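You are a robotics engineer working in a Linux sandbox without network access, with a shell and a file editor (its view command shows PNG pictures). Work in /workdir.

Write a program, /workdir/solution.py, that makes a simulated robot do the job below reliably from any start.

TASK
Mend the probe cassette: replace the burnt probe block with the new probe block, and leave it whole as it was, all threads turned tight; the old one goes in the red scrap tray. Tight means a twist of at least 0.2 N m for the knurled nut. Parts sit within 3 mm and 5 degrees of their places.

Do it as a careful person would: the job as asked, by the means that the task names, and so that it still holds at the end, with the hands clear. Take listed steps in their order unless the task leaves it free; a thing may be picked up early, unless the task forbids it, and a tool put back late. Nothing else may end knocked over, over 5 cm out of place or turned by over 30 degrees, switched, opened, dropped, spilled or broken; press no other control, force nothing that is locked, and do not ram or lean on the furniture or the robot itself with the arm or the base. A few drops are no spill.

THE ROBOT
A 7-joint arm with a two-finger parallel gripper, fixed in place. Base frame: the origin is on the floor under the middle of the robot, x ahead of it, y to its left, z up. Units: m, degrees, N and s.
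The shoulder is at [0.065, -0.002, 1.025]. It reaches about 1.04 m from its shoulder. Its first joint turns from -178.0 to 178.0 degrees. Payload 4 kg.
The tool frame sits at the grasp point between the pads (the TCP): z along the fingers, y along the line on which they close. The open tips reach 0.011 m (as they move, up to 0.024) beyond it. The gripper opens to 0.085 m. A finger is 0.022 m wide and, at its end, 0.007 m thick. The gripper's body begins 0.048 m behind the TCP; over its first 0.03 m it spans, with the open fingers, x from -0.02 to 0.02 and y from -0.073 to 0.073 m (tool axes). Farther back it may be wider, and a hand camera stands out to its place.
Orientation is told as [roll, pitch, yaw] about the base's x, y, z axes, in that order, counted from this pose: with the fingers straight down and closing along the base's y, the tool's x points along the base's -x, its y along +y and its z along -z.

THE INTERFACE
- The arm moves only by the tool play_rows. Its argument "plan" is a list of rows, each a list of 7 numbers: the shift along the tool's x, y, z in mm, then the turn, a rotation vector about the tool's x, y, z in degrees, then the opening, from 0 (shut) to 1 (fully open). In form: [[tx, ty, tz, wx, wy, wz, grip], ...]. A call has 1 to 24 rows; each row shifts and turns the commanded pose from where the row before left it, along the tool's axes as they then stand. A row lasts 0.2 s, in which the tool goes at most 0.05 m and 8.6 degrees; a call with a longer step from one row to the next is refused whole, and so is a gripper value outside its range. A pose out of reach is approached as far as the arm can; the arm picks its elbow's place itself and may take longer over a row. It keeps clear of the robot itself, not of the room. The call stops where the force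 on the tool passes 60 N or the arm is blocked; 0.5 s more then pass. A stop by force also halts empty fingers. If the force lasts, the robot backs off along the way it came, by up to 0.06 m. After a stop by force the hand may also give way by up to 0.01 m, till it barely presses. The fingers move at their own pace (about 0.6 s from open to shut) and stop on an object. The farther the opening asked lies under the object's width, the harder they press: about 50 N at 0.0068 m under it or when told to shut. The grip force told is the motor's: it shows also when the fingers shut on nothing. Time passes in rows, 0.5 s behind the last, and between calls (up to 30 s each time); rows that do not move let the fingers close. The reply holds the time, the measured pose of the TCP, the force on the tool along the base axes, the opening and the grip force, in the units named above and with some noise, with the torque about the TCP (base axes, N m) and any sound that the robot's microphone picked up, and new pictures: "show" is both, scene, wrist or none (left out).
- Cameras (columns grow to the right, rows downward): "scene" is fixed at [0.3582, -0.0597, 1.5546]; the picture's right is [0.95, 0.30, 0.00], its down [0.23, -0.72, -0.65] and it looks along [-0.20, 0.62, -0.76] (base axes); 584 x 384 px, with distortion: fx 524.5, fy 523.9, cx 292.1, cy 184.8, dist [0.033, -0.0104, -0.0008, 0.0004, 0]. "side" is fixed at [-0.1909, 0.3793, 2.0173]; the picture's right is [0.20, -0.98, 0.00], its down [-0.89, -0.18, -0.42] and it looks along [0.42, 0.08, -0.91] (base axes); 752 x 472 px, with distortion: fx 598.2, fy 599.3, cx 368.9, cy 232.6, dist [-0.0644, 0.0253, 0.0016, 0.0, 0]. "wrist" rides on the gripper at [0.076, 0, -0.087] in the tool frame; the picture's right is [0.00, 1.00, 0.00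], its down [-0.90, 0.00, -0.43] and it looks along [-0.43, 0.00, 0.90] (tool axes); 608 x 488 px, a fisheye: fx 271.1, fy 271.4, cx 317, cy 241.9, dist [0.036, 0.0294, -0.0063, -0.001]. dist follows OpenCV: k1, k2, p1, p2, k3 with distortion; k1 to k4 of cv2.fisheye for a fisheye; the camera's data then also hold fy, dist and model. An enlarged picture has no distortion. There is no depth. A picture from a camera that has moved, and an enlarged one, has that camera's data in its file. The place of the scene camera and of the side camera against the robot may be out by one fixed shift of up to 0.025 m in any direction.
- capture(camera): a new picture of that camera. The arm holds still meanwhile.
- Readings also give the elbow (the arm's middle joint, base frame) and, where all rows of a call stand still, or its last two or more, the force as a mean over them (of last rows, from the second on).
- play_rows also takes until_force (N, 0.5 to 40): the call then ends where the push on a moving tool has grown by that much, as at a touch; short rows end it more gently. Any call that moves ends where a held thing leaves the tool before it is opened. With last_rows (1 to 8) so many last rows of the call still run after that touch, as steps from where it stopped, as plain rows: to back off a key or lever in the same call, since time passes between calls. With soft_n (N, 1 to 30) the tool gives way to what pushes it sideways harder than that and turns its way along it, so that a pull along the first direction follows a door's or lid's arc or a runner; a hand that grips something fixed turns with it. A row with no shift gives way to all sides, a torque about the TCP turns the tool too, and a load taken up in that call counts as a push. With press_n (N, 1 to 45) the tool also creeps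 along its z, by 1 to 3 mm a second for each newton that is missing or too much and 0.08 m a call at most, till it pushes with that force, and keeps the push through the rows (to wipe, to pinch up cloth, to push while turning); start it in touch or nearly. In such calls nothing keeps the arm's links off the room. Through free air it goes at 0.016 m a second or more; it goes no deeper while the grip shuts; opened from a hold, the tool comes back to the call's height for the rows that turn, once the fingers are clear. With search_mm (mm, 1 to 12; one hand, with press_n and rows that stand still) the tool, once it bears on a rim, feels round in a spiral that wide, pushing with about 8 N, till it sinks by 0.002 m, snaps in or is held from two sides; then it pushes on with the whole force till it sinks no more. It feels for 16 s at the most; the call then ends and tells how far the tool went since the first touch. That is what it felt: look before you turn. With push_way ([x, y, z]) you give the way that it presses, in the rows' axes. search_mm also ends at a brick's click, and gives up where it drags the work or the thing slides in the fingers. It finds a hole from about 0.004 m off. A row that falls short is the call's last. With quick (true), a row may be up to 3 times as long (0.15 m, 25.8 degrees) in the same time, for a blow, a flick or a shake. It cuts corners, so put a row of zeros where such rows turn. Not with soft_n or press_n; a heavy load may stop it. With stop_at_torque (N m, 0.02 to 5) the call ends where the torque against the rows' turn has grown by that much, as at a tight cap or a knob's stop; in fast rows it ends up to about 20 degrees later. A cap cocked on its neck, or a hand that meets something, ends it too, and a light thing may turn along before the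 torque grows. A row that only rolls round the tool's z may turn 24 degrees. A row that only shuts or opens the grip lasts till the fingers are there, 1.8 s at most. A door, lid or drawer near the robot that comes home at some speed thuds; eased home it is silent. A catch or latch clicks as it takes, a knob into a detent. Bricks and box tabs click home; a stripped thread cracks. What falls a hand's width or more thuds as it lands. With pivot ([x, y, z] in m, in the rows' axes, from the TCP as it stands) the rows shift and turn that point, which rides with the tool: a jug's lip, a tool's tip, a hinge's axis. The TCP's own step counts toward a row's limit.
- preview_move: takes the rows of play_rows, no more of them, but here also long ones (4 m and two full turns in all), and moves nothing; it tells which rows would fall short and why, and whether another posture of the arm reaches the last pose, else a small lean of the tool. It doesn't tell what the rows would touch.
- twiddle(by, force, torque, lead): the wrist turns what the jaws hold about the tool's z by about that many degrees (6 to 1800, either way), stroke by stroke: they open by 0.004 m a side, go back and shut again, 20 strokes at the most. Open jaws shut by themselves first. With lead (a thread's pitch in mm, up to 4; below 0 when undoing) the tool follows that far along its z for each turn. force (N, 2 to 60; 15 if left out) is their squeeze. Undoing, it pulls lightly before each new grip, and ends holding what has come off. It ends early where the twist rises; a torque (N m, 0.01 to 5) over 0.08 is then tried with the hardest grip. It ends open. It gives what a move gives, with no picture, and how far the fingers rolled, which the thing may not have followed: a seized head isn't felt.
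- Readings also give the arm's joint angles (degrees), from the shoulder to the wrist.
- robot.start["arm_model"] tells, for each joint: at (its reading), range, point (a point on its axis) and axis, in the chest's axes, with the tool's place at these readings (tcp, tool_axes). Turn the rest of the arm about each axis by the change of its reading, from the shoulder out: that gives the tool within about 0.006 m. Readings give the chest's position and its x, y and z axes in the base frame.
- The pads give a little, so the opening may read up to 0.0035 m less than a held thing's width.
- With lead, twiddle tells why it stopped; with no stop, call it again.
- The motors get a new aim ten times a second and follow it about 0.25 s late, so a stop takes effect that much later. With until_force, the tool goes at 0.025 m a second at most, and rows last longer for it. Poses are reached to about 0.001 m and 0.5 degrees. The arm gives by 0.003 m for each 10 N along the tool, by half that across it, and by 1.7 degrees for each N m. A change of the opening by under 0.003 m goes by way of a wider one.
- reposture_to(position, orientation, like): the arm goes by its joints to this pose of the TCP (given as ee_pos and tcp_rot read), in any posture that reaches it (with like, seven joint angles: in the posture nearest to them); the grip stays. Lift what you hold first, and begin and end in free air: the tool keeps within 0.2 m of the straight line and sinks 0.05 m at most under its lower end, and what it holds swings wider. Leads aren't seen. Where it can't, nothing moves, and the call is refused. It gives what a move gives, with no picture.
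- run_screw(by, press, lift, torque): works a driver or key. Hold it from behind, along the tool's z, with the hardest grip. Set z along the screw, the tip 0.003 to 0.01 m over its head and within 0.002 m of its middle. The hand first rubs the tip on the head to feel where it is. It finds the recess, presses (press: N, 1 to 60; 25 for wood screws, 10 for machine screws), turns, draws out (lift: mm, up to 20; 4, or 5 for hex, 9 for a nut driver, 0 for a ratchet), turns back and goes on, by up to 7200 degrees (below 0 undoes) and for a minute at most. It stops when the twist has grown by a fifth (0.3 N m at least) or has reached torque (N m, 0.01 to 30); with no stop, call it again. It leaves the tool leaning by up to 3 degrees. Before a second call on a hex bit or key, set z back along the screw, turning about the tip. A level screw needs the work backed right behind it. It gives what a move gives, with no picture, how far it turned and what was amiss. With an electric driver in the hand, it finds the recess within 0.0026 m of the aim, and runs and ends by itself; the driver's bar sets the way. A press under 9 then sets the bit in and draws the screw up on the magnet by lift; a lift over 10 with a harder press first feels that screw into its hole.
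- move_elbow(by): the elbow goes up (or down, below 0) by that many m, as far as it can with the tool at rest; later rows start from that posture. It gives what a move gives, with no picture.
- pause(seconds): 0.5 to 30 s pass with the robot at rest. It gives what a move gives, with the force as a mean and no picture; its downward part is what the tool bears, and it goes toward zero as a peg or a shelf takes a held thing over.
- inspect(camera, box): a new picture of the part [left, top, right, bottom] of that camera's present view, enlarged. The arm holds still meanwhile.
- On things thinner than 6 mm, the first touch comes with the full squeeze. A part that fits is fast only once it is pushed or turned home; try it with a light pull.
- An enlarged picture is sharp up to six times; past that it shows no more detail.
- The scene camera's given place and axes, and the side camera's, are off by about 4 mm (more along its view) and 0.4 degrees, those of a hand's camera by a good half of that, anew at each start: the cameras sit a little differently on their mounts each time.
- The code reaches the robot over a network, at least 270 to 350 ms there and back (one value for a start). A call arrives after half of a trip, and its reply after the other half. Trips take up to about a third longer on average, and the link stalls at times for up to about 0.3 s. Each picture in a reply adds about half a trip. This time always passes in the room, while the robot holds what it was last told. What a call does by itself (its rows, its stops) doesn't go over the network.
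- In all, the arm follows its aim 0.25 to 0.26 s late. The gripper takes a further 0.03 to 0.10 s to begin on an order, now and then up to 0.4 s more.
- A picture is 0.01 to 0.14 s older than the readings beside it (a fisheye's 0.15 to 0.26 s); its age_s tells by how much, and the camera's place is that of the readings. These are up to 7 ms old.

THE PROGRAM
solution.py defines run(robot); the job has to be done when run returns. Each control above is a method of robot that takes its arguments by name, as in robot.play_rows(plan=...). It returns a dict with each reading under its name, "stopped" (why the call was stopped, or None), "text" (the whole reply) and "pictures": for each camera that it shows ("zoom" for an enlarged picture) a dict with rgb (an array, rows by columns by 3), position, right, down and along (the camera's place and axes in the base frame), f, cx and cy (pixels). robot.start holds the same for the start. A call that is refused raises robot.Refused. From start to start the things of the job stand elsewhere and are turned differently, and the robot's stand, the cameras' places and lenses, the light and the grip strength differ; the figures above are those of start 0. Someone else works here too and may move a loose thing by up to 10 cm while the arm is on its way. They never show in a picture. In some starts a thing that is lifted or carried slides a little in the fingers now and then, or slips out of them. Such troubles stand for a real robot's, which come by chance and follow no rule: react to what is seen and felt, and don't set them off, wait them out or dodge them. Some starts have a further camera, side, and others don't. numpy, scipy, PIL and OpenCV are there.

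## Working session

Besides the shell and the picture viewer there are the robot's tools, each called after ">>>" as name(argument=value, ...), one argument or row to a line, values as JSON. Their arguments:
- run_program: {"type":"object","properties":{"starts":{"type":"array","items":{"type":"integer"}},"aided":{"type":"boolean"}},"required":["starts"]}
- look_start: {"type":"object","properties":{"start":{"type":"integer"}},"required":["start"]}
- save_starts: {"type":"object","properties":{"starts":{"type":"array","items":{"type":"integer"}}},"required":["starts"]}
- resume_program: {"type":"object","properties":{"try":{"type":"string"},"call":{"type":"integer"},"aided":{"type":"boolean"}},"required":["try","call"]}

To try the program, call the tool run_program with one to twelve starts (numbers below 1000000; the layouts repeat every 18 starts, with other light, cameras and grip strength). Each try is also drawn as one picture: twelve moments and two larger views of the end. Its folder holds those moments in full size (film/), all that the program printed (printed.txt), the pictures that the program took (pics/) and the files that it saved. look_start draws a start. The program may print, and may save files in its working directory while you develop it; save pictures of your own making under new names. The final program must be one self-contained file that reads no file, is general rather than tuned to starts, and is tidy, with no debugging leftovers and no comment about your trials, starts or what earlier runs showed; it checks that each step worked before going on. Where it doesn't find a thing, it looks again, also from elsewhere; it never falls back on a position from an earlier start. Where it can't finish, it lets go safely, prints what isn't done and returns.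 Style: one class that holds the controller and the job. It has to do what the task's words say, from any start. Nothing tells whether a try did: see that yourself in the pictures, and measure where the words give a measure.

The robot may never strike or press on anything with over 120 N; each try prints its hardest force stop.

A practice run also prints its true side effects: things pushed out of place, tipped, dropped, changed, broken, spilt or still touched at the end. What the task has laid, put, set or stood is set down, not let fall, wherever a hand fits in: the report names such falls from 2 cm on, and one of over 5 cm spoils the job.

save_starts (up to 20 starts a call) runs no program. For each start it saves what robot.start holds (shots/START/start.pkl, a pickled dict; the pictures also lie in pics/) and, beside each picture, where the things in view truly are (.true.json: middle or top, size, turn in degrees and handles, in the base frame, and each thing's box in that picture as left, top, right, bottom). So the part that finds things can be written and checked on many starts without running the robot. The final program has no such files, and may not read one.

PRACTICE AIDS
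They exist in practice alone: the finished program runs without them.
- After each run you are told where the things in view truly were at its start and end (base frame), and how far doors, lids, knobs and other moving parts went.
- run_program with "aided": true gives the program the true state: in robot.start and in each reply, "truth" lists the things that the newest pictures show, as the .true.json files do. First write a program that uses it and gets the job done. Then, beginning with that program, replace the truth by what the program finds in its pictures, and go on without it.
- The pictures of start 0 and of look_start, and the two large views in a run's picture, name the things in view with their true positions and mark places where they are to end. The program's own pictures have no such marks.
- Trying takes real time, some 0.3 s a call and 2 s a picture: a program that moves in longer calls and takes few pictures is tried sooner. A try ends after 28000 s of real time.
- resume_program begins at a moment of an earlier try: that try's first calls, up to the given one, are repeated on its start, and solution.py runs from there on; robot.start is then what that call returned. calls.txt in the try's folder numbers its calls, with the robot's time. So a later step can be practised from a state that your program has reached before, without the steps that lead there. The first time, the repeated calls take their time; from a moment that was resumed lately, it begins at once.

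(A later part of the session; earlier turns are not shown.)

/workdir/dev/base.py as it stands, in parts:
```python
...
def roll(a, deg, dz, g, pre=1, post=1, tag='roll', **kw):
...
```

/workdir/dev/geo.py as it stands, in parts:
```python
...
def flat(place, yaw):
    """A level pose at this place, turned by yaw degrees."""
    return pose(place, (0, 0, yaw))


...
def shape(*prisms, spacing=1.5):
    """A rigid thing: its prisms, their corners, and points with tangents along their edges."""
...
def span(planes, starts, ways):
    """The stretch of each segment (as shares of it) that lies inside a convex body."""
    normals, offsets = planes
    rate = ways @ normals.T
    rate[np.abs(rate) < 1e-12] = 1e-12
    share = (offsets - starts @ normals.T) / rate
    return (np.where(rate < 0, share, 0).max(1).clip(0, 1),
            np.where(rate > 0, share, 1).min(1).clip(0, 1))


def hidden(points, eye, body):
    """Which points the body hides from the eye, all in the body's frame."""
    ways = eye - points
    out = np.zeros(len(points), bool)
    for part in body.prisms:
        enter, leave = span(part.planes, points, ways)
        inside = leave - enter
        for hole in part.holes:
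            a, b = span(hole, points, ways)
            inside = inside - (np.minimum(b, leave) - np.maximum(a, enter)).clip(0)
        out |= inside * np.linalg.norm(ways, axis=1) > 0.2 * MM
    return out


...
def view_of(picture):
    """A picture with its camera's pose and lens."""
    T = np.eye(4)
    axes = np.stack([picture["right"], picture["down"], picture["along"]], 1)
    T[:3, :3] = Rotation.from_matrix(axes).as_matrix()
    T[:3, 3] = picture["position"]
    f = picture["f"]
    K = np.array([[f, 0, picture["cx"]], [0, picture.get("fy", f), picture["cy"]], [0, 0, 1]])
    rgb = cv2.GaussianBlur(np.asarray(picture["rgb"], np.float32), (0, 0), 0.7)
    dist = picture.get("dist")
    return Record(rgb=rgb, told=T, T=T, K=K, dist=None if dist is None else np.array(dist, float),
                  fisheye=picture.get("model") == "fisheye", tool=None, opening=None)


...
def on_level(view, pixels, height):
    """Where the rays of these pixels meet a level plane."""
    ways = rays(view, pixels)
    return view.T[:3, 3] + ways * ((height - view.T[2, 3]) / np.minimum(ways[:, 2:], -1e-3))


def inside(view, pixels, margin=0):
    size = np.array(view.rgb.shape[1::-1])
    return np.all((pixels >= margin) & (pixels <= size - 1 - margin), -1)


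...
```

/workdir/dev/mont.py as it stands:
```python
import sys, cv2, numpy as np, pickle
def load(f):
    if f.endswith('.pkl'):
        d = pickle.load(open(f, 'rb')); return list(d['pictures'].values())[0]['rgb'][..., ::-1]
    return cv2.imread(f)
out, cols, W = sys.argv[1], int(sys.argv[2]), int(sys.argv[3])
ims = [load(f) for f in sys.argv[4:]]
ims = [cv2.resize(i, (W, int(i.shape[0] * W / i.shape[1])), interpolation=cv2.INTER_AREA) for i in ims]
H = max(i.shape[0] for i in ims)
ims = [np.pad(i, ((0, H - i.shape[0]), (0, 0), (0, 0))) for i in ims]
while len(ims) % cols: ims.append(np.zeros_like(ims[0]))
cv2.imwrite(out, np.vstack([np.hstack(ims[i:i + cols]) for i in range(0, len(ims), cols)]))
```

```bash
cd /workdir; cp dev/geo.py dev/geo_old.py; cat > dev/p1.py <<'E'
"""Mends the probe cassette: the burnt probe block goes to the scrap tray, the new one takes its place.

All things are found by laying the edges of simple models on the hand camera's pictures. Poses are
4 x 4 matrices in the base frame; lengths are in metres, save in the models, which are in mm.
"""
import functools
import itertools
from types import SimpleNamespace as Record

import cv2
import numpy as np
from scipy.optimize import least_squares
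from scipy.spatial.transform import Rotation

MM = 0.001
UP = np.array([0.0, 0.0, 1.0])


# ---------------------------------------------------------------- poses

def pose(shift=(0, 0, 0), turn=(0, 0, 0)):
    """A pose from a shift and a rotation vector in degrees."""
    T = np.eye(4)
    T[:3, :3] = Rotation.from_rotvec(np.radians(turn)).as_matrix()
    T[:3, 3] = shift
    return T


def flat(place, yaw=0.0):
    """A level pose at this place, turned by yaw degrees."""
    return pose(place, (0, 0, yaw))


def raised(T, height):
    return pose(UP * height) @ T


def turned(T, centre, turn):
    """The pose after a turn about a point, both given in the base frame."""
    return pose(centre, turn) @ pose(-centre) @ T


def inverse(T):
    out = np.eye(4)
    out[:3, :3] = T[:3, :3].T
    out[:3, 3] = -T[:3, :3].T @ T[:3, 3]
    return out


def apply(T, points):
    return np.asarray(points, float) @ T[:3, :3].T + T[:3, 3]


def turn_of(T):
    return np.degrees(Rotation.from_matrix(T[:3, :3]).as_rotvec())


def bearing(way):
    return float(np.degrees(np.arctan2(way[1], way[0])))


def tilt_of(T):
    return float(np.degrees(np.arccos(np.clip(T[2, 2], -1, 1))))


def wrap(angle, period=360.0):
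    return (angle + period / 2) % period - period / 2


def apart(A, B):
    """The distance and the angle between two poses."""
    step = inverse(A) @ B
    return np.linalg.norm(step[:3, 3]), np.linalg.norm(turn_of(step))


def hand_pose(place, heading, lean=(0, 0, 0)):
    """The tool pointing down with this heading, then leant by a level rotation vector."""
    return pose(place, lean) @ flat((0, 0, 0), heading) @ np.diag([-1.0, 1.0, -1.0, 1.0])


def heading_and_lean(T):
    axis = np.cross(-UP, T[:3, 2])
    lean = axis / (np.linalg.norm(axis) + 1e-12) * (180 - tilt_of(T))
    return bearing(-(pose(turn=-lean) @ T)[:3, 0]), lean


# ---------------------------------------------------------------- models

def rectangle(length, width, x=0.0, y=0.0):
    return np.array([[1, -1], [1, 1], [-1, 1], [-1, -1]]) * [length / 2, width / 2] + [x, y]


def polygon(diameter, sides, x=0.0, y=0.0):
    angles = (np.arange(sides) + 0.5) * 2 * np.pi / sides
    return np.stack([np.cos(angles), np.sin(angles)], 1) * diameter / 2 + [x, y]


def walls(outline):
    along = np.roll(outline, -1, 0) - outline
    normals = np.stack([along[:, 1], -along[:, 0], 0 * along[:, 0]], 1)
    normals /= np.linalg.norm(normals, axis=1, keepdims=True)
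    return normals, np.sum(normals[:, :2] * outline, 1)


def prism(outline, low, high, holes=(), sharp=True):
    """An upright convex prism with through holes, in mm. Only sharp ones are matched to pictures."""
    outline, holes, low, high = outline * MM, [hole * MM for hole in holes], low * MM, high * MM
    normals, offsets = walls(outline)
    lines = []
    for loop in [outline] + holes:
        for a, b in zip(loop, np.roll(loop, -1, 0)):
            lines += [([*a, z], [*b, z]) for z in (low, high)]
            if len(loop) == 4:
                lines.append(([*a, low], [*a, high]))
    return Record(planes=(np.vstack([normals, UP, -UP]), np.r_[offsets, high, -low]), sharp=sharp,
                  holes=[walls(hole) for hole in holes], lines=np.array(lines), top=high,
                  corners=np.array([[*p, z] for p in outline for z in (low, high)]))


def along_edges(prisms, spacing):
    """Evenly spread points on the prisms' edges, and the edges' directions there."""
    points, tangents = [], []
    for a, b in np.concatenate([p.lines for p in prisms]):
        length = np.linalg.norm(b - a)
        count = max(1, int(length / spacing))
        points.append(a + np.outer((np.arange(count) + 0.5) / count, b - a))
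        tangents.append(np.tile((b - a) / length, (count, 1)))
    return np.vstack(points), np.vstack(tangents)


def model(*prisms, spacing=1.5):
    """A rigid body made of prisms."""
    corners = np.vstack([p.corners for p in prisms])
    centre = (corners.min(0) + corners.max(0)) / 2
    points, tangents = along_edges([p for p in prisms if p.sharp], spacing * MM)
    return Record(prisms=prisms, points=points, tangents=tangents, corners=corners, centre=centre,
                  radius=np.linalg.norm(corners - centre, axis=1).max(),
                  frame=np.vstack([corners, along_edges(prisms, 5 * MM)[0]]))


def span(planes, starts, ways):
    """The stretch of each segment (as shares of it) that lies inside a convex body."""
    normals, offsets = planes
    rate = normals @ ways.T
    rate[np.abs(rate) < 1e-12] = 1e-12
    share = (offsets[:, None] - normals @ starts.T) / rate
    return (np.where(rate < 0, share, 0).max(0).clip(0, 1),
            np.where(rate > 0, share, 1).min(0).clip(0, 1))


def hidden(points, eye, body):
    """Which points the body hides from the eye, all in the body's frame."""
    ways = eye - points
    length = np.linalg.norm(ways, axis=1)
    out = np.zeros(len(points), bool)
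    for part in body.prisms:
        enter, leave = span(part.planes, points, ways)
        through = leave - enter
        for hole in part.holes if through.max(initial=0) > 0 else ():
            a, b = span(hole, points, ways)
            through = through - (np.minimum(b, leave) - np.maximum(a, enter)).clip(0)
        out |= through * length > 0.2 * MM
    return out


def gap_to(points, body):
    """About how far the nearest of the points lies outside the body; below zero inside."""
    gap = np.inf
    for part in body.prisms:
        outside = (part.planes[0] @ points.T - part.planes[1][:, None]).max(0)
        for normals, offsets in part.holes:
            outside = np.maximum(outside, (offsets[:, None] - normals @ points.T).min(0))
        gap = min(gap, outside.min())
    return gap


def gap_between(a, A, b, B):
    relative = inverse(B) @ A
    return min(gap_to(apply(relative, a.frame), b), gap_to(apply(inverse(relative), b.frame), a))


def heights(body, T):
    return apply(T, body.corners)[:, 2]


# The cassette's frame lies on the bench under its middle, x along its length.
STUDS, POCKETS = (-74, 74), (-36, 0, 36)
BLOCK_SEAT, RETAINER_SEAT, GUIDE_SEAT, NUT_SEAT = 14, 38, 46, 50
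POCKET_RIM, THREAD_START, STUD_TIP, PITCH = 21, 56, 64, 1.0
TRAY_FLOOR, TRAY_RIM, TRAY_INSIDE = 4, 25, 108


def plate_prism(width, low, high, window):
    holes = [rectangle(*window, x) for x in POCKETS] + [polygon(8, 12, x) for x in STUDS]
    return prism(rectangle(176, width), low, high, holes)


def guide_prisms(z=0):
    rails = [prism(rectangle(90, 4.5, 0, y), z + 4, z + 14) for y in (-23.75, 23.75)]
    return [plate_prism(52, z, z + 4, (8.6, 21))] + rails


def nut_prisms(x=0, z=0):
    bore = [polygon(6.7, 12, x)]
    return [prism(polygon(26, 12, x), z + 7, z + 18, bore), prism(polygon(14, 12, x), z, z + 7, bore)]


SLAB = prism(rectangle(197, 79), 0, BLOCK_SEAT)
BASE = model(SLAB, *[prism(rectangle(22, 30, x), 0, 12, sharp=False) for x in (-109.5, 109.5)],
             *[prism(rectangle(29, 41, x), BLOCK_SEAT, POCKET_RIM, [rectangle(21.6, 33.4, x)])
               for x in POCKETS],
             *[prism(polygon(13, 12, x), BLOCK_SEAT, RETAINER_SEAT) for x in STUDS],
             *[prism(polygon(6, 8, x), RETAINER_SEAT, STUD_TIP, sharp=False) for x in STUDS])
BLOCK = model(prism(rectangle(20, 32), 0, 24), prism(rectangle(12, 24), 24, 30),
              prism(rectangle(9, 21), 30, 32), prism(rectangle(5, 17), 32, 43, sharp=False), spacing=0.8)
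PINS = np.array(list(itertools.product((-2, 2), (-8, -4, 0, 4, 8), (36, 39, 42)))) * MM
RETAINER = model(plate_prism(44, 0, 8, (14, 26)))
GUIDE = model(*guide_prisms())
NUT = model(*nut_prisms(), spacing=0.6)
TRAY = model(prism(rectangle(120, 120), 0, TRAY_RIM, [rectangle(112, 112)]),
             prism(rectangle(112, 112), 0, TRAY_FLOOR), spacing=3)
NUTS_ON = [p for x in STUDS for p in nut_prisms(x, NUT_SEAT)]
LID = model(guide_prisms(GUIDE_SEAT)[0], *NUTS_ON)
WHOLE = model(SLAB, plate_prism(44, RETAINER_SEAT, GUIDE_SEAT, (14, 26)), *guide_prisms(GUIDE_SEAT),
              *NUTS_ON)

# The hand, in the tool's frame.
STROKE = 0.085
CAMERA_MOUNT = pose((0.0757, 0, -0.0873), (-19.98, -19.98, 88.41))
WRIST = model(prism(polygon(84, 8), -150, -78), prism(polygon(100, 8), -310, -150),
              prism(rectangle(70, 64, 70), -140, -70))


def tip_reach(opening):
    """How far the finger tips stand beyond the TCP."""
    return float(np.interp(opening, [0.025, 0.038, 0.051, 0.068, 0.085],
                           [0.0239, 0.0227, 0.0208, 0.0167, 0.011]))


@functools.lru_cache(maxsize=None)
def fingers_at(half, tip):
    def both(length, inner, outer, low, high):
        return [prism(rectangle(length, outer - inner, 0, side * (inner + outer) / 2), low, high)
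                for side in (-1, 1)]

    knuckle = max(62, half + 31)
    return model(*both(22, half, half + 7.5, tip - 38, tip), *both(16, half, half + 15, tip - 38, tip - 9),
                 *both(28, half, half + 27, tip - 55, tip - 31), *both(40, min(half, 14), knuckle, -78, tip - 55),
                 prism(rectangle(40, 60), -78, -48), spacing=4)


def fingers(opening):
    return fingers_at(round(opening / MM) / 2, round(tip_reach(opening) / MM, 1))


# ---------------------------------------------------------------- pictures

def view_of(picture):
    """A picture with its camera's pose and lens."""
    T = np.eye(4)
    axes = np.stack([picture["right"], picture["down"], picture["along"]], 1)
    T[:3, :3] = Rotation.from_matrix(axes).as_matrix()
    T[:3, 3] = picture["position"]
    f, dist = picture["f"], picture.get("dist")
    K = np.array([[f, 0, picture["cx"]], [0, picture.get("fy", f), picture["cy"]], [0, 0, 1]])
    return Record(rgb=cv2.GaussianBlur(np.asarray(picture["rgb"], np.float32), (0, 0), 0.7), T=T, K=K,
                  dist=None if dist is None else np.array(dist, float),
                  fisheye=picture.get("model") == "fisheye")


def project(view, points):
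    """The pixels that show these points of the base frame."""
    x, y, z = apply(inverse(view.T), points).reshape(-1, 3).T
    k = view.dist
    if view.fisheye:
        r = np.hypot(x, y) + 1e-12
        t = np.arctan2(r, z)
        scale = t * np.polyval([k[3], k[2], k[1], k[0], 1], t * t) / r
    else:
        scale = 1 / np.maximum(z, MM)
        if k is not None:
            scale *= np.polyval([k[4], k[1], k[0], 1], np.minimum((x * x + y * y) * scale ** 2, 1))
    return np.stack([x * scale, y * scale], 1) * np.diag(view.K)[:2] + view.K[:2, 2]


def on_level(view, pixels, height):
    """Where the rays of these pixels meet a level plane."""
    undistort = cv2.fisheye.undistortPoints if view.fisheye else cv2.undistortPoints
    plane = undistort(np.asarray(pixels, float).reshape(-1, 1, 2), view.K, view.dist).reshape(-1, 2)
    ways = np.c_[plane, np.ones(len(plane))] @ view.T[:3, :3].T
    return view.T[:3, 3] + ways * ((height - view.T[2, 3]) / np.minimum(ways[:, 2:], -1e-3))


def in_picture(view, pixels, margin=0):
    size = np.array(view.rgb.shape[1::-1])
    return np.all((pixels >= margin) & (pixels <= size - 1 - margin), -1)


def sample(image, pixels):
    pixels = pixels.astype(np.float32)
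    return cv2.remap(image.astype(np.float32), pixels[..., 0], pixels[..., 1], cv2.INTER_LINEAR,
                     borderMode=cv2.BORDER_REPLICATE)


def cover(view, bodies):
    """The pixels behind which these posed bodies stand."""
    mask = np.zeros(view.rgb.shape[:2], np.uint8)
    for body, T in bodies:
        for part in body.prisms:
            pixels = project(view, apply(T, np.vstack([part.corners, part.lines.mean(1)])))
            cv2.fillConvexPoly(mask, cv2.convexHull(pixels.clip(-5000, 5000).astype(np.int32)), 1)
    return mask > 0


def tints(view):
    """Each pixel's redness and warmth (red over green, and over blue, as logarithms)."""
    logs = np.log(view.rgb + 6)
    return np.dstack([logs[..., 0] - logs[..., 1], logs[..., 0] - logs[..., 2]])


def bench_tint(view):
    """The tint of the blue bench top, which stands for the camera's colour cast."""
    lit = tints(view)[view.rgb[..., 1] > 50]
    return np.median(lit[lit[:, 1] <= np.percentile(lit[:, 1], 12)], 0)


def colours(view, cast):
    """Masks of the colours that tell the things apart."""
    redness, warmth = np.moveaxis(tints(view) - cast, 2, 0)
    green = view.rgb[..., 1]
    blue = (np.abs(warmth) < 0.17) & (np.abs(redness) < 0.14) & (green > 45)
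    light = green / np.percentile(green[blue] if blue.mean() > 0.1 else green, 70)
    warm = (redness > 0.15) & (redness < 0.7)
    return {"bench": blue & (light > 0.5), "dark": (light < 0.55) & (warmth < 0.55) & (redness < 0.4),
            "pale": (warmth > 0.2) & (warmth < 0.7) & (light > 0.35), "red": redness > 0.7,
            "brown": warm & (warmth > 0.6) & (warmth < 1.15), "gold": warm & (warmth > 1.05)}


def blobs(mask, least):
    outlines = cv2.findContours(mask.astype(np.uint8), cv2.RETR_EXTERNAL, cv2.CHAIN_APPROX_SIMPLE)[0]
    return [outline.reshape(-1, 2) for outline in outlines if cv2.contourArea(outline) >= least]


def cassette_sightings(view, cast):
    """Poses of the cassette that explain a brown patch's outline, each with its misfit."""
    masks, ways, found = colours(view, cast), polygon(2, 24), []
    mask = cv2.morphologyEx(np.uint8(masks["brown"] | masks["gold"]), cv2.MORPH_CLOSE, np.ones((3, 3)))
    eye = view.T[:3, 3]
    for outline in blobs(mask, 200):
        ground = on_level(view, outline, eye[2] - 1) - eye
        middle, size, angle = cv2.minAreaRect(ground[:, :2].astype(np.float32))
        if not 2 < max(size) / (min(size) + 1e-6) < 5:
            continue
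        place = eye + np.array([*middle, -1]) * 2 * LID.radius / max(size) - LID.centre
        extent = (outline @ ways.T).max(0) + 0.5
        fit = least_squares(
            lambda x: (project(view, apply(flat(x[:3], x[3]), LID.corners)) @ ways.T).max(0) - extent,
            [*place, angle + 90 * (size[1] > size[0])], x_scale=[0.01, 0.01, 0.01, 1], max_nfev=30)
        misfit = np.sqrt(np.mean(fit.fun ** 2)) / np.ptp(outline, axis=0).max()
        found.append((misfit, flat(fit.x[:3], fit.x[3])))
    return found


def visible_edges(view, body, T, others, stride=1):
    """The body's edge points that are in sight, their pixels, and the directions across the edges."""
    points, tangents = body.points[::stride], body.tangents[::stride]
    at = project(view, apply(T, points))
    along = project(view, apply(T, points + tangents * 0.2 * MM)) - at
    length = np.linalg.norm(along, axis=1)
    keep = in_picture(view, at, 3) & (length > 0.25 * np.median(length))
    for other, place in [(body, T), *others]:
        back = inverse(place)
        keep[keep] = ~hidden(apply(back @ T, points[keep]), apply(back, view.T[:3, 3]), other)
    return points[keep], at[keep], along[keep, ::-1] / length[keep, None] * [1, -1]


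def slide_to_edges(view, body, guesses, others, reach, cell=6):
    """Slides each guessed pose sideways, by up to reach, to where its edges suit the picture best.
    Returns the poses, best first."""
    small = cv2.resize(view.rgb, None, fx=1 / cell, fy=1 / cell, interpolation=cv2.INTER_AREA)
    slope = cv2.Sobel(small, -1, 1, 0) / 4 + 1j * cv2.Sobel(small, -1, 0, 1) / 4
    grain = (slope ** 2).sum(2) / (np.linalg.norm(small, axis=2) + 40) ** 2
    grain /= np.abs(grain) + 0.07 ** 2
    distance = np.linalg.norm(apply(guesses[0], body.centre) - view.T[:3, 3])
    steps = int(reach / distance * view.K[0, 0] / cell) + 1
    side = 2 * steps + 1
    grain = np.pad(grain.astype(np.complex64), steps + 1)
    windows = np.lib.stride_tricks.sliding_window_view(grain, (side, side))
    ranked = []
    for T in guesses:
        _, at, across = visible_edges(view, body, T, others, stride=3)
        if len(at) < 10:
            continue
        column, row = ((at + 0.5) / cell + 1).astype(int).T
        phase = ((across[:, 0] - 1j * across[:, 1]) ** 2).astype(np.complex64)
        score = np.tensordot(phase, windows[row, column], 1).real / (len(at) + 20)
        shift = (np.array(np.unravel_index(score.argmax(), score.shape))[::-1] - steps) * cell
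        centre = apply(T, body.centre)
        there = on_level(view, project(view, centre) + shift, centre[2])[0]
        ranked.append((score.max(), pose(there - centre) @ T))
    return [T for _, T in sorted(ranked, key=lambda entry: -entry[0])]


def edge_peaks(view, at, across, reach):
    """Offsets along each line across an edge, and the picture's contrast where it peaks there."""
    steps = np.arange(-reach - 1, reach + 1.01, 0.5)
    line = at[:, None] + across[:, None] * steps[:, None]
    colour = sum(sample(view.rgb, line + across[:, None, ::-1] * [s, -s]) for s in (-1.5, 0, 1.5)) / 3
    contrast = np.linalg.norm(colour[:, 4:] - colour[:, :-4], axis=2)
    contrast /= np.linalg.norm(colour[:, 2:-2], axis=2) + 40
    left, middle, right = contrast[:, :-2], contrast[:, 1:-1], contrast[:, 2:]
    peak = (middle >= left) & (middle > right)
    between = 0.25 * (right - left) / np.maximum(2 * middle - left - right, 1e-6)
    return steps[3:-3] + between * peak, middle * peak


def fit_edges(view, body, T, others, spread, axes=np.eye(4), widths=(6, 4, 2.5, 1.5, 1, 1)):
    """Moves the body till its edges lie on the picture's. spread tells how far it may shift (mm)
    and turn (degrees) in the given axes. Returns the pose and the share of its edges borne out."""
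    spread = np.array(spread, float) * [MM, MM, MM, 1, 1, 1]
    frame = axes.copy()
    frame[:3, 3] = apply(T, body.centre)
    start = inverse(frame) @ T

    def posed(x):
        return frame @ pose(x[:3] * spread[:3], x[3:] * spread[3:]) @ start

    x, support = np.zeros(6), 0.0
    for width in widths:
        points, at, across = visible_edges(view, body, posed(x), others)
        if len(points) < 20:
            return T, 0.0
        slope = np.stack([np.sum((project(view, apply(posed(x + step), points)) - at) * across, 1)
                          for step in np.eye(6) / 100], 1) * 100
        where, contrast = edge_peaks(view, at, across, int(2.5 * width + 2))
        strength = contrast ** 2 / (contrast ** 2 + 0.06 ** 2)
        move = np.zeros(6)
        for _ in range(8):
            pull = strength * np.exp(-0.5 * ((where - (slope @ move)[:, None]) / width) ** 2)
            total = pull.sum(1)
            aim = (pull * where).sum(1) / (total + 1e-9)
            weight = total / (total + 0.3) / (4 * width ** 2)
            move = np.linalg.solve(slope.T @ (slope * weight[:, None]) + np.eye(6),
                                   slope.T @ (weight * aim) - x)
        x = x + move
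        near = np.abs(where - (slope @ move)[:, None]) < 1.6
        support = float(np.mean((near & (contrast > 0.03)).any(1)))
    return posed(x), support


def colour_share(view, mask, body, T, others):
    """The share of the body's visible outline that is filled by the mask."""
    nearer = [(b, B) for b, B in others if heights(b, B).min() > heights(body, T).min() + MM]
    area = cover(view, [(body, T)]) & ~cover(view, nearer)
    return float(mask[area].mean()) if area.any() else 0.0


def gold_pins(view, masks, T):
    """The share of a probe block's pins that shine golden."""
    gold = cv2.dilate(np.uint8(masks["gold"] | masks["brown"]), np.ones((7, 7)))
    return float(sample(gold, project(view, apply(T, PINS))[None]).mean())
E
cat > dev/v2.py <<'E'
import pickle, sys, json, glob, time
sys.path.insert(0, '/workdir/dev')
from p1 import *
np.set_printoptions(suppress=True, linewidth=200, precision=2)
def load(f):
    d = pickle.load(open(f, 'rb')); p = list(d['pictures'].values())[0]; v = view_of(p); v.raw = p['rgb']; v.told = v.T
    v.tool = v.told @ inverse(CAMERA_MOUNT); v.opening = d['arm']['gripper_width'] if 'arm' in d else 0.085
    return v
def overlay(v, items, others=(), k=1):
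    im = cv2.resize(np.ascontiguousarray(v.rgb[..., ::-1].astype(np.uint8)), None, fx=k, fy=k, interpolation=cv2.INTER_CUBIC)
    for body, T in items:
        for p in visible_edges(v, body, T, others)[1]: cv2.circle(im, tuple(np.round(((p + 0.5) * k - 0.5) * 16).astype(int)), 14, (255, 0, 255), -1, cv2.LINE_AA, 4)
    return im
def tile(ims, cols):
    H = max(i.shape[0] for i in ims); W = max(i.shape[1] for i in ims)
    ims = [np.pad(i, ((0, H - i.shape[0]), (0, W - i.shape[1]), (0, 0))) for i in ims]
    while len(ims) % cols: ims.append(np.zeros_like(ims[0]))
    return np.vstack([np.hstack(ims[i:i + cols]) for i in range(0, len(ims), cols)])
PAL = dict(bench=(255, 120, 0), dark=(60, 60, 60), pale=(255, 255, 255), red=(0, 0, 255), brown=(20, 80, 150), gold=(0, 220, 255))
def paint(v, cast):
    im = np.zeros(v.rgb.shape, np.uint8); im[:] = (0, 90, 0)
    for k, m in colours(v, cast).items(): im[m] = PAL[k]
    return im
E
cat > /tmp/t.py <<'E'
import sys; sys.path.insert(0,'/workdir/dev')
from v2 import *
ims = []
for s in range(18):
    d = pickle.load(open(f'/workdir/shots/{s}/start.pkl', 'rb'))
    th = {t['name']: t for f in glob.glob(f'/workdir/shots/{s}/pics/000_*.true.json') for t in json.load(open(f))['things']}
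    g = th['guide plate']; c = np.array([*g['centre'][:2], 0.74])
    out = []
    for cam, p in d['pictures'].items():
        v = view_of(p); cast = bench_tint(v)
        f = sorted(cassette_sightings(v, cast), key=lambda e: e[0])
        f = [e for e in f if 0.4 < e[1][2, 3] < 1.2]
        out.append(cam + ' ' + ' '.join(f"{m:.3f}{np.round((T[:3,3]-c)*1000).astype(int)}{wrap(bearing(T[:,0])-g['yaw'],180):.0f}" for m, T in f[:2]))
        if s in (0, 3, 8) : ims.append(cv2.resize(paint(v, cast), (584, 400), interpolation=cv2.INTER_NEAREST))
    print(s, ' | '.join(out))
cv2.imwrite('/tmp/a.png', tile(ims, 3))
E
python /tmp/t.py
```

```text
0 scene 0.009[ 23  13 -18]-1 | wrist 0.024[ 216   42 -157]-2 | side 0.005[ 23   6 -32]0
1 scene 0.006[ -5 -21 -25]-0 | wrist 0.008[-4  5 -4]-1 | side 0.006[  0  -7 -40]-0
2 scene 0.007[ -4 -13 -19]1 | wrist 0.005[ 3  1 -9]-0 | side 0.006[-13  -5 -28]-0
3 scene 0.009[  9   9 -21]-0 | wrist 0.009[1 0 6]3 | side 0.004[ 18   1 -18]0
4 scene 0.011[-19  -6   0]1 0.057[1044 -515   87]21 | wrist 0.006[  2   2 -13]-0 | side 0.006[ -5  -2 -31]-0
5 scene 0.021[-19  26  35]3 | wrist 0.028[ 245   50 -181]-2 | side 0.004[ 11  14 -22]-0
6 scene 0.017[-13  -7   3]2 | wrist 0.007[-3  3 -7]-0 | side 0.005[ -3  -9 -21]-0
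7 scene 0.008[-17  12 -22]-1 | wrist 0.020[ 7 -2 -1]3 | side 0.006[ -6 -13 -25]0
8 scene 0.010[-13  13   4]2 | wrist  | side 0.005[ -7   8 -19]0
9 scene 0.006[ -5 -13 -20]1 | wrist 0.023[  68  112 -135]5 | side 0.005[ -9  12 -40]-0
10 scene 0.010[-15  -3 -23]-1 | wrist 0.007[ 3  5 -9]0 | side 0.005[ -9 -10 -21]0
11 scene 0.008[  3  12 -26]1 | wrist 0.007[ 3  9 -6]-1 | side 0.003[ -1  17 -16]-0
12 scene 0.008[ -2  23 -15]-1 | wrist 0.006[ 4  0 -4]1 | side 0.005[  9  13 -25]-0
13 scene 0.007[ -4  -6 -18]-1 | wrist 0.003[ 3 -3 -7]-0 | side 0.023[ 14 -23 -62]3
14 scene 0.008[ -7 -15  -5]2 | wrist  | side 0.006[  7 -12 -41]0
15 scene 0.019[-8 10 22]3 | wrist  | side 0.007[ 22   0 -28]0
16 scene 0.008[  2   0 -30]1 | wrist 0.005[ 3  3 -6]-1 | side 0.004[-11  18 -26]-0
17 scene 0.012[-18   1   0]2 | wrist 0.005[-2  3 -3]-1 | side 0.005[-12  -4 -23]-0
```

View /tmp/a.png

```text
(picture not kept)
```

```bash
cd /workdir; cat > /tmp/t.py <<'E'
import sys; sys.path.insert(0,'/workdir/dev')
from v2 import *
R8 = '/workdir/runs/008_start8/'; R7 = '/workdir/runs/007_start8/'
cast = bench_tint(view_of(pickle.load(open('/workdir/shots/8/start.pkl', 'rb'))['pictures']['wrist']))
D, C = pickle.load(open('/tmp/cal.pkl', 'rb')); print(D[:3, 3] * 1000, turn_of(D), C[:3, 3] * 1000)
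def tr(f, name):
    t = [t for t in pickle.load(open(f, 'rb'))['truth'] if t['name'] == name]
    return [flat([*q['centre'][:2], q['foot_top_z'][0]], q['yaw']) for q in t]
ims = []; ps = []
for f, name, body, col in [(R7 + 'full1', 'whole', WHOLE, 'brown'), (R8 + 'open0', 'base', BASE, 'pale'), (R8 + 'tray0', 'scrap tray', TRAY, 'red'), (R8 + 'nutb0', 'knurled nut', NUT, 'gold'), (R8 + 'blk0', 'new probe block', BLOCK, 'pale'), (R8 + 'tray0', 'burnt probe block', BLOCK, 'pale'),
    (R7 + 'guide_bench0', 'guide plate', GUIDE, 'brown'), (R7 + 'ret_bench0', 'retainer plate', RETAINER, 'dark'), (R8 + 'new_over', 'new probe block', BLOCK, 'pale'), (R8 + 'nut_over', 'knurled nut', NUT, 'gold'), (R8 + 'ret_hand', 'retainer plate', RETAINER, 'dark'), (R8 + 'guide_down', 'guide plate', GUIDE, 'brown')]:
    v = load(f + '.pkl'); v.T = v.told @ D
    Ts = [C] if name in ('whole', 'base') else tr(f + '.pkl', name) or [flat([0.578, 0.05, 0.74], -90)]
    T0 = min(Ts, key=lambda T: np.linalg.norm(project(v, apply(T, body.centre))[0] - 304))
    others = [(fingers(v.opening), v.tool)]
    if name == 'base': others += [(BLOCK, C @ flat([x * MM, 0, 0.014])) for x in (-36, 36)]
    c = apply(T0, body.centre); t = time.time()
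    step = 3 if body.radius > 0.05 else 6
    guesses = [pose([0.005, -0.004, 0]) @ turned(T0, c, (0, 0, a + 1.3)) for a in np.arange(-90, 90, step)]
    best = slide_to_edges(v, body, guesses, others, 0.5 * body.radius + 0.005); t1 = time.time() - t
    T, s = fit_edges(v, body, best[0], others, (3, 3, 0.02, 0.01, 0.01, 3)); t2 = time.time() - t - t1
    F, sf = fit_edges(v, body, T, others, (3, 3, 3, 5, 5, 3))
    m = colours(v, cast)
    print(name, 'coarse', (best[0] - T0)[:3, 3] * 1000, 'flat', (T - T0)[:3, 3] * 1000, round(s, 2), 'free', (F - T0)[:3, 3] * 1000, turn_of(inverse(T) @ F), round(sf, 2), 'col', round(colour_share(v, m[col], body, T, others), 2), 'pins', round(gold_pins(v, m, T), 2), round(t1, 2), round(t2, 2))
    ims.append(cv2.resize(overlay(v, [(body, T)], others), (480, 480), interpolation=cv2.INTER_AREA)); ps.append(cv2.resize(paint(v, cast), (240, 240)))
cv2.imwrite('/tmp/a.png', np.vstack([tile(ims, 4), tile(ps, 8)]))
E
python /tmp/t.py
```

```text
[ 2.49 -2.79 -1.14] [-0.47 -0.5   1.04] [487.99 260.45 740.  ]
whole coarse [-0.31  1.76  0.  ] flat [ 0.07  0.02 -0.  ] 0.93 free [ 0.2  -0.08 -0.19] [ 0.2  -0.17  0.  ] 0.95 col 0.65 pins 0.8 0.22 0.07
base coarse [2.52 0.73 0.  ] flat [ 0.22  0.1  -0.01] 0.97 free [ 0.25  0.1  -0.28] [ 0.57 -0.05  0.01] 0.97 col 0.84 pins 0.0 0.22 0.05
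scrap tray coarse [0.71 0.75 0.  ] flat [-0.03  0.58 -0.  ] 0.77 free [ 0.26  0.37 -0.91] [-0.18 -0.42 -0.1 ] 0.79 col 0.91 pins 0.51 0.06 0.02
knurled nut coarse [-0.12 -0.29  0.  ] flat [ 0.21 -0.16  0.01] 0.86 free [ 0.16 -0.14  0.5 ] [-0.68 -0.46 -0.01] 1.0 col 0.73 pins 0.4 0.03 0.02
new probe block coarse [0.39 0.28 0.  ] flat [0.44 0.45 0.  ] 0.87 free [0.   0.54 0.32] [-0.83  0.91  0.09] 0.87 col 0.89 pins 1.0 0.04 0.03
burnt probe block coarse [1.  0.5 0. ] flat [-0.07  0.4  -0.  ] 0.94 free [-0.15  0.12  0.28] [-0.19 -0.93 -0.12] 0.95 col 0.7 pins 0.7 0.02 0.03
guide plate coarse [0.09 1.34 0.  ] flat [ 0.52  0.72 -0.01] 0.97 free [ 0.51  0.7  -0.71] [ 0.02 -0.39  0.01] 0.98 col 0.8 pins 1.0 0.09 0.03
retainer plate coarse [0.05 1.49 0.  ] flat [ 0.64  0.51 -0.  ] 0.99 free [ 0.65  0.45 -0.38] [ 0.34 -0.03  0.  ] 0.99 col 0.95 pins 0.0 0.08 0.03
new probe block coarse [-0.02 -0.26  0.  ] flat [-0.27  0.    0.01] 0.71 free [-0.67 -0.2   0.59] [-0.81 -1.15 -0.48] 0.85 col 0.85 pins 1.0 0.03 0.02
knurled nut coarse [-0.23  0.63  0.  ] flat [0.33 0.45 0.  ] 0.83 free [0.43 0.61 0.24] [-1.08  0.28  0.13] 0.98 col 0.75 pins 0.03 0.02 0.02
retainer plate coarse [-1.37  2.22  0.  ] flat [-0.47  0.84 -0.01] 1.0 free [-0.46  0.71 -0.35] [ 0.06 -0.54  0.02] 0.99 col 0.88 pins 0.22 0.08 0.02
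guide plate coarse [ 0.42 -0.05  0.  ] flat [-0.32  0.72 -0.01] 0.89 free [-0.28  0.66 -0.2 ] [ 0.94 -0.23  0.07] 0.91 col 0.83 pins 0.9 0.1 0.03
```

View /tmp/a.png

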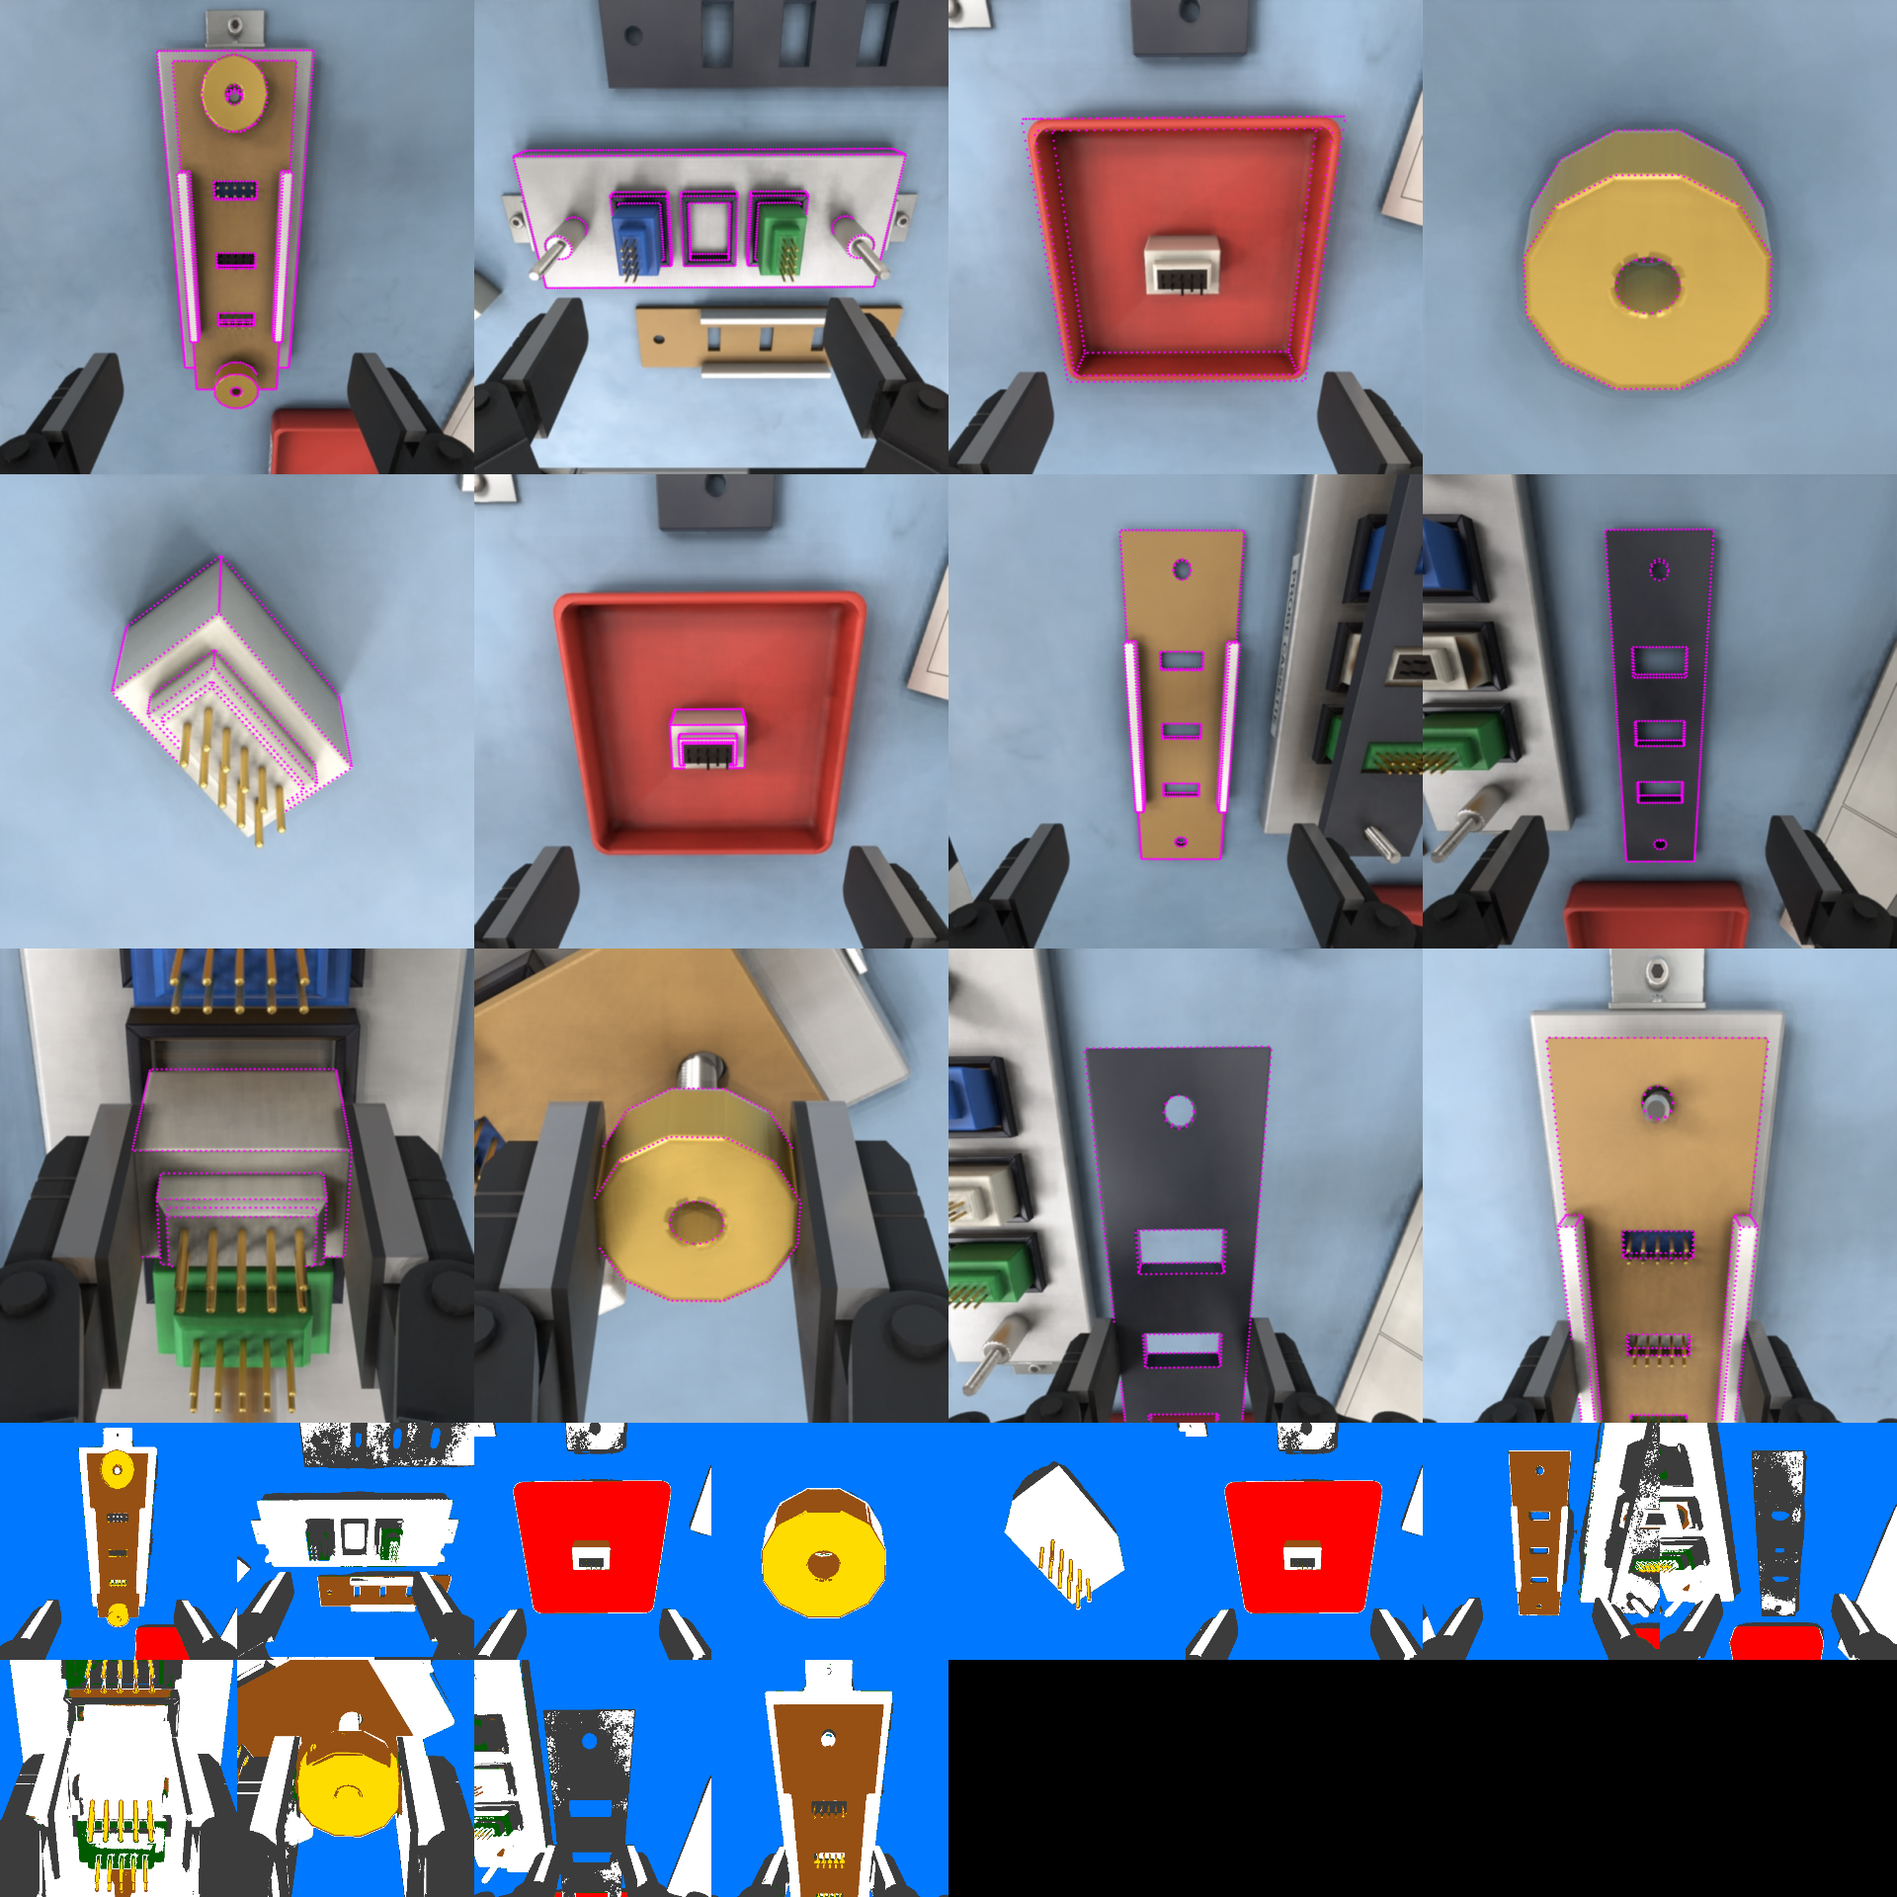

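```bash
cd /workdir; cat > /tmp/t.py <<'E'
import sys; sys.path.insert(0,'/workdir/dev')
from v2 import *
R8 = '/workdir/runs/008_start8/'; R7 = '/workdir/runs/007_start8/'
D, C = pickle.load(open('/tmp/cal.pkl', 'rb'))
vs = [load(R8 + f'tray{i}.pkl') for i in (0, 1)]
for v in vs: v.T = v.told @ D
res = []
for o in (114, 115, 116, 117, 118, 119):
  for i in (107, 108, 110, 112):
    for h in (22, 23, 24, 25):
        b = model(prism(rectangle(o, o), 0, h, [rectangle(i, i)]), prism(rectangle(i, i), 0, 4), spacing=3)
        res.append((np.mean([fit_edges(v, b, flat([0.578, 0.05, 0.74], -90), [(fingers(v.opening), v.tool)], (3, 3, .02, .01, .01, 3))[1] for v in vs]).round(3), o, i, h))
print(sorted(res)[-8:])
print([t for t in pickle.load(open(R8 + 'tray0.pkl', 'rb'))['truth'] if 'tray' in t['name']])
TOP = np.array(list(itertools.product((-3.5, 0, 3.5), (-9, -6, -2, 2, 6, 9), [32]))) * MM
RING = np.array([[x, y, 24] for x in (-8, 0, 8) for y in (-14, -7, 0, 7, 14) if abs(x) == 8 or abs(y) == 14]) * MM
for f in ('noret0', 'noret1'):
    v = load(R7 + f + '.pkl'); v.T = v.told @ D
    for x in POCKETS:
        T = C @ flat([x * MM, 0, 0.014]); g = lambda P: sample(v.rgb.max(2), project(v, apply(T, P))[None])[0]
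        print(f, x, np.percentile(g(TOP), [25, 50, 75]), np.percentile(g(RING), [25, 50, 75]))
E
python /tmp/t.py; python dev/mont.py /tmp/a.png 2 608 runs/007_start8/noret{0,1}.pkl
```

```text
[(np.float64(0.647), 118, 107, 22), (np.float64(0.647), 119, 112, 22), (np.float64(0.653), 118, 108, 22), (np.float64(0.664), 115, 108, 25), (np.float64(0.677), 118, 107, 23), (np.float64(0.685), 119, 112, 24), (np.float64(0.72), 117, 112, 22), (np.float64(0.793), 119, 112, 25)]
[{'name': 'red scrap tray', 'top': [0.578, 0.05, 0.744], 'size': [0.108, 0.108], 'yaw': -90.0}, {'name': 'scrap tray', 'centre': [0.578, 0.05, 0.752], 'size': [0.12, 0.12, 0.025], 'yaw': -90.0, 'tilt': 0, 'foot_top_z': [0.74, 0.765]}, {'name': 'relay kit tray', 'centre': [0.643, -0.33, 0.746], 'size': [0.2, 0.25, 0.012], 'yaw': -90.0, 'tilt': 0, 'foot_top_z': [0.74, 0.752]}]
noret0 -36 [ 84.44 113.8  129.57] [111.87 139.93 143.79]
noret0 0 [45.23 49.49 73.25] [162.63 180.3  205.55]
noret0 36 [ 82.38  98.02 114.53] [120.33 130.24 136.46]
noret1 -36 [125.47 133.45 142.09] [117.94 130.96 140.55]
noret1 0 [42.42 46.22 47.47] [153.89 165.09 190.23]
noret1 36 [109.85 118.07 121.85] [111.98 120.18 134.06]
```

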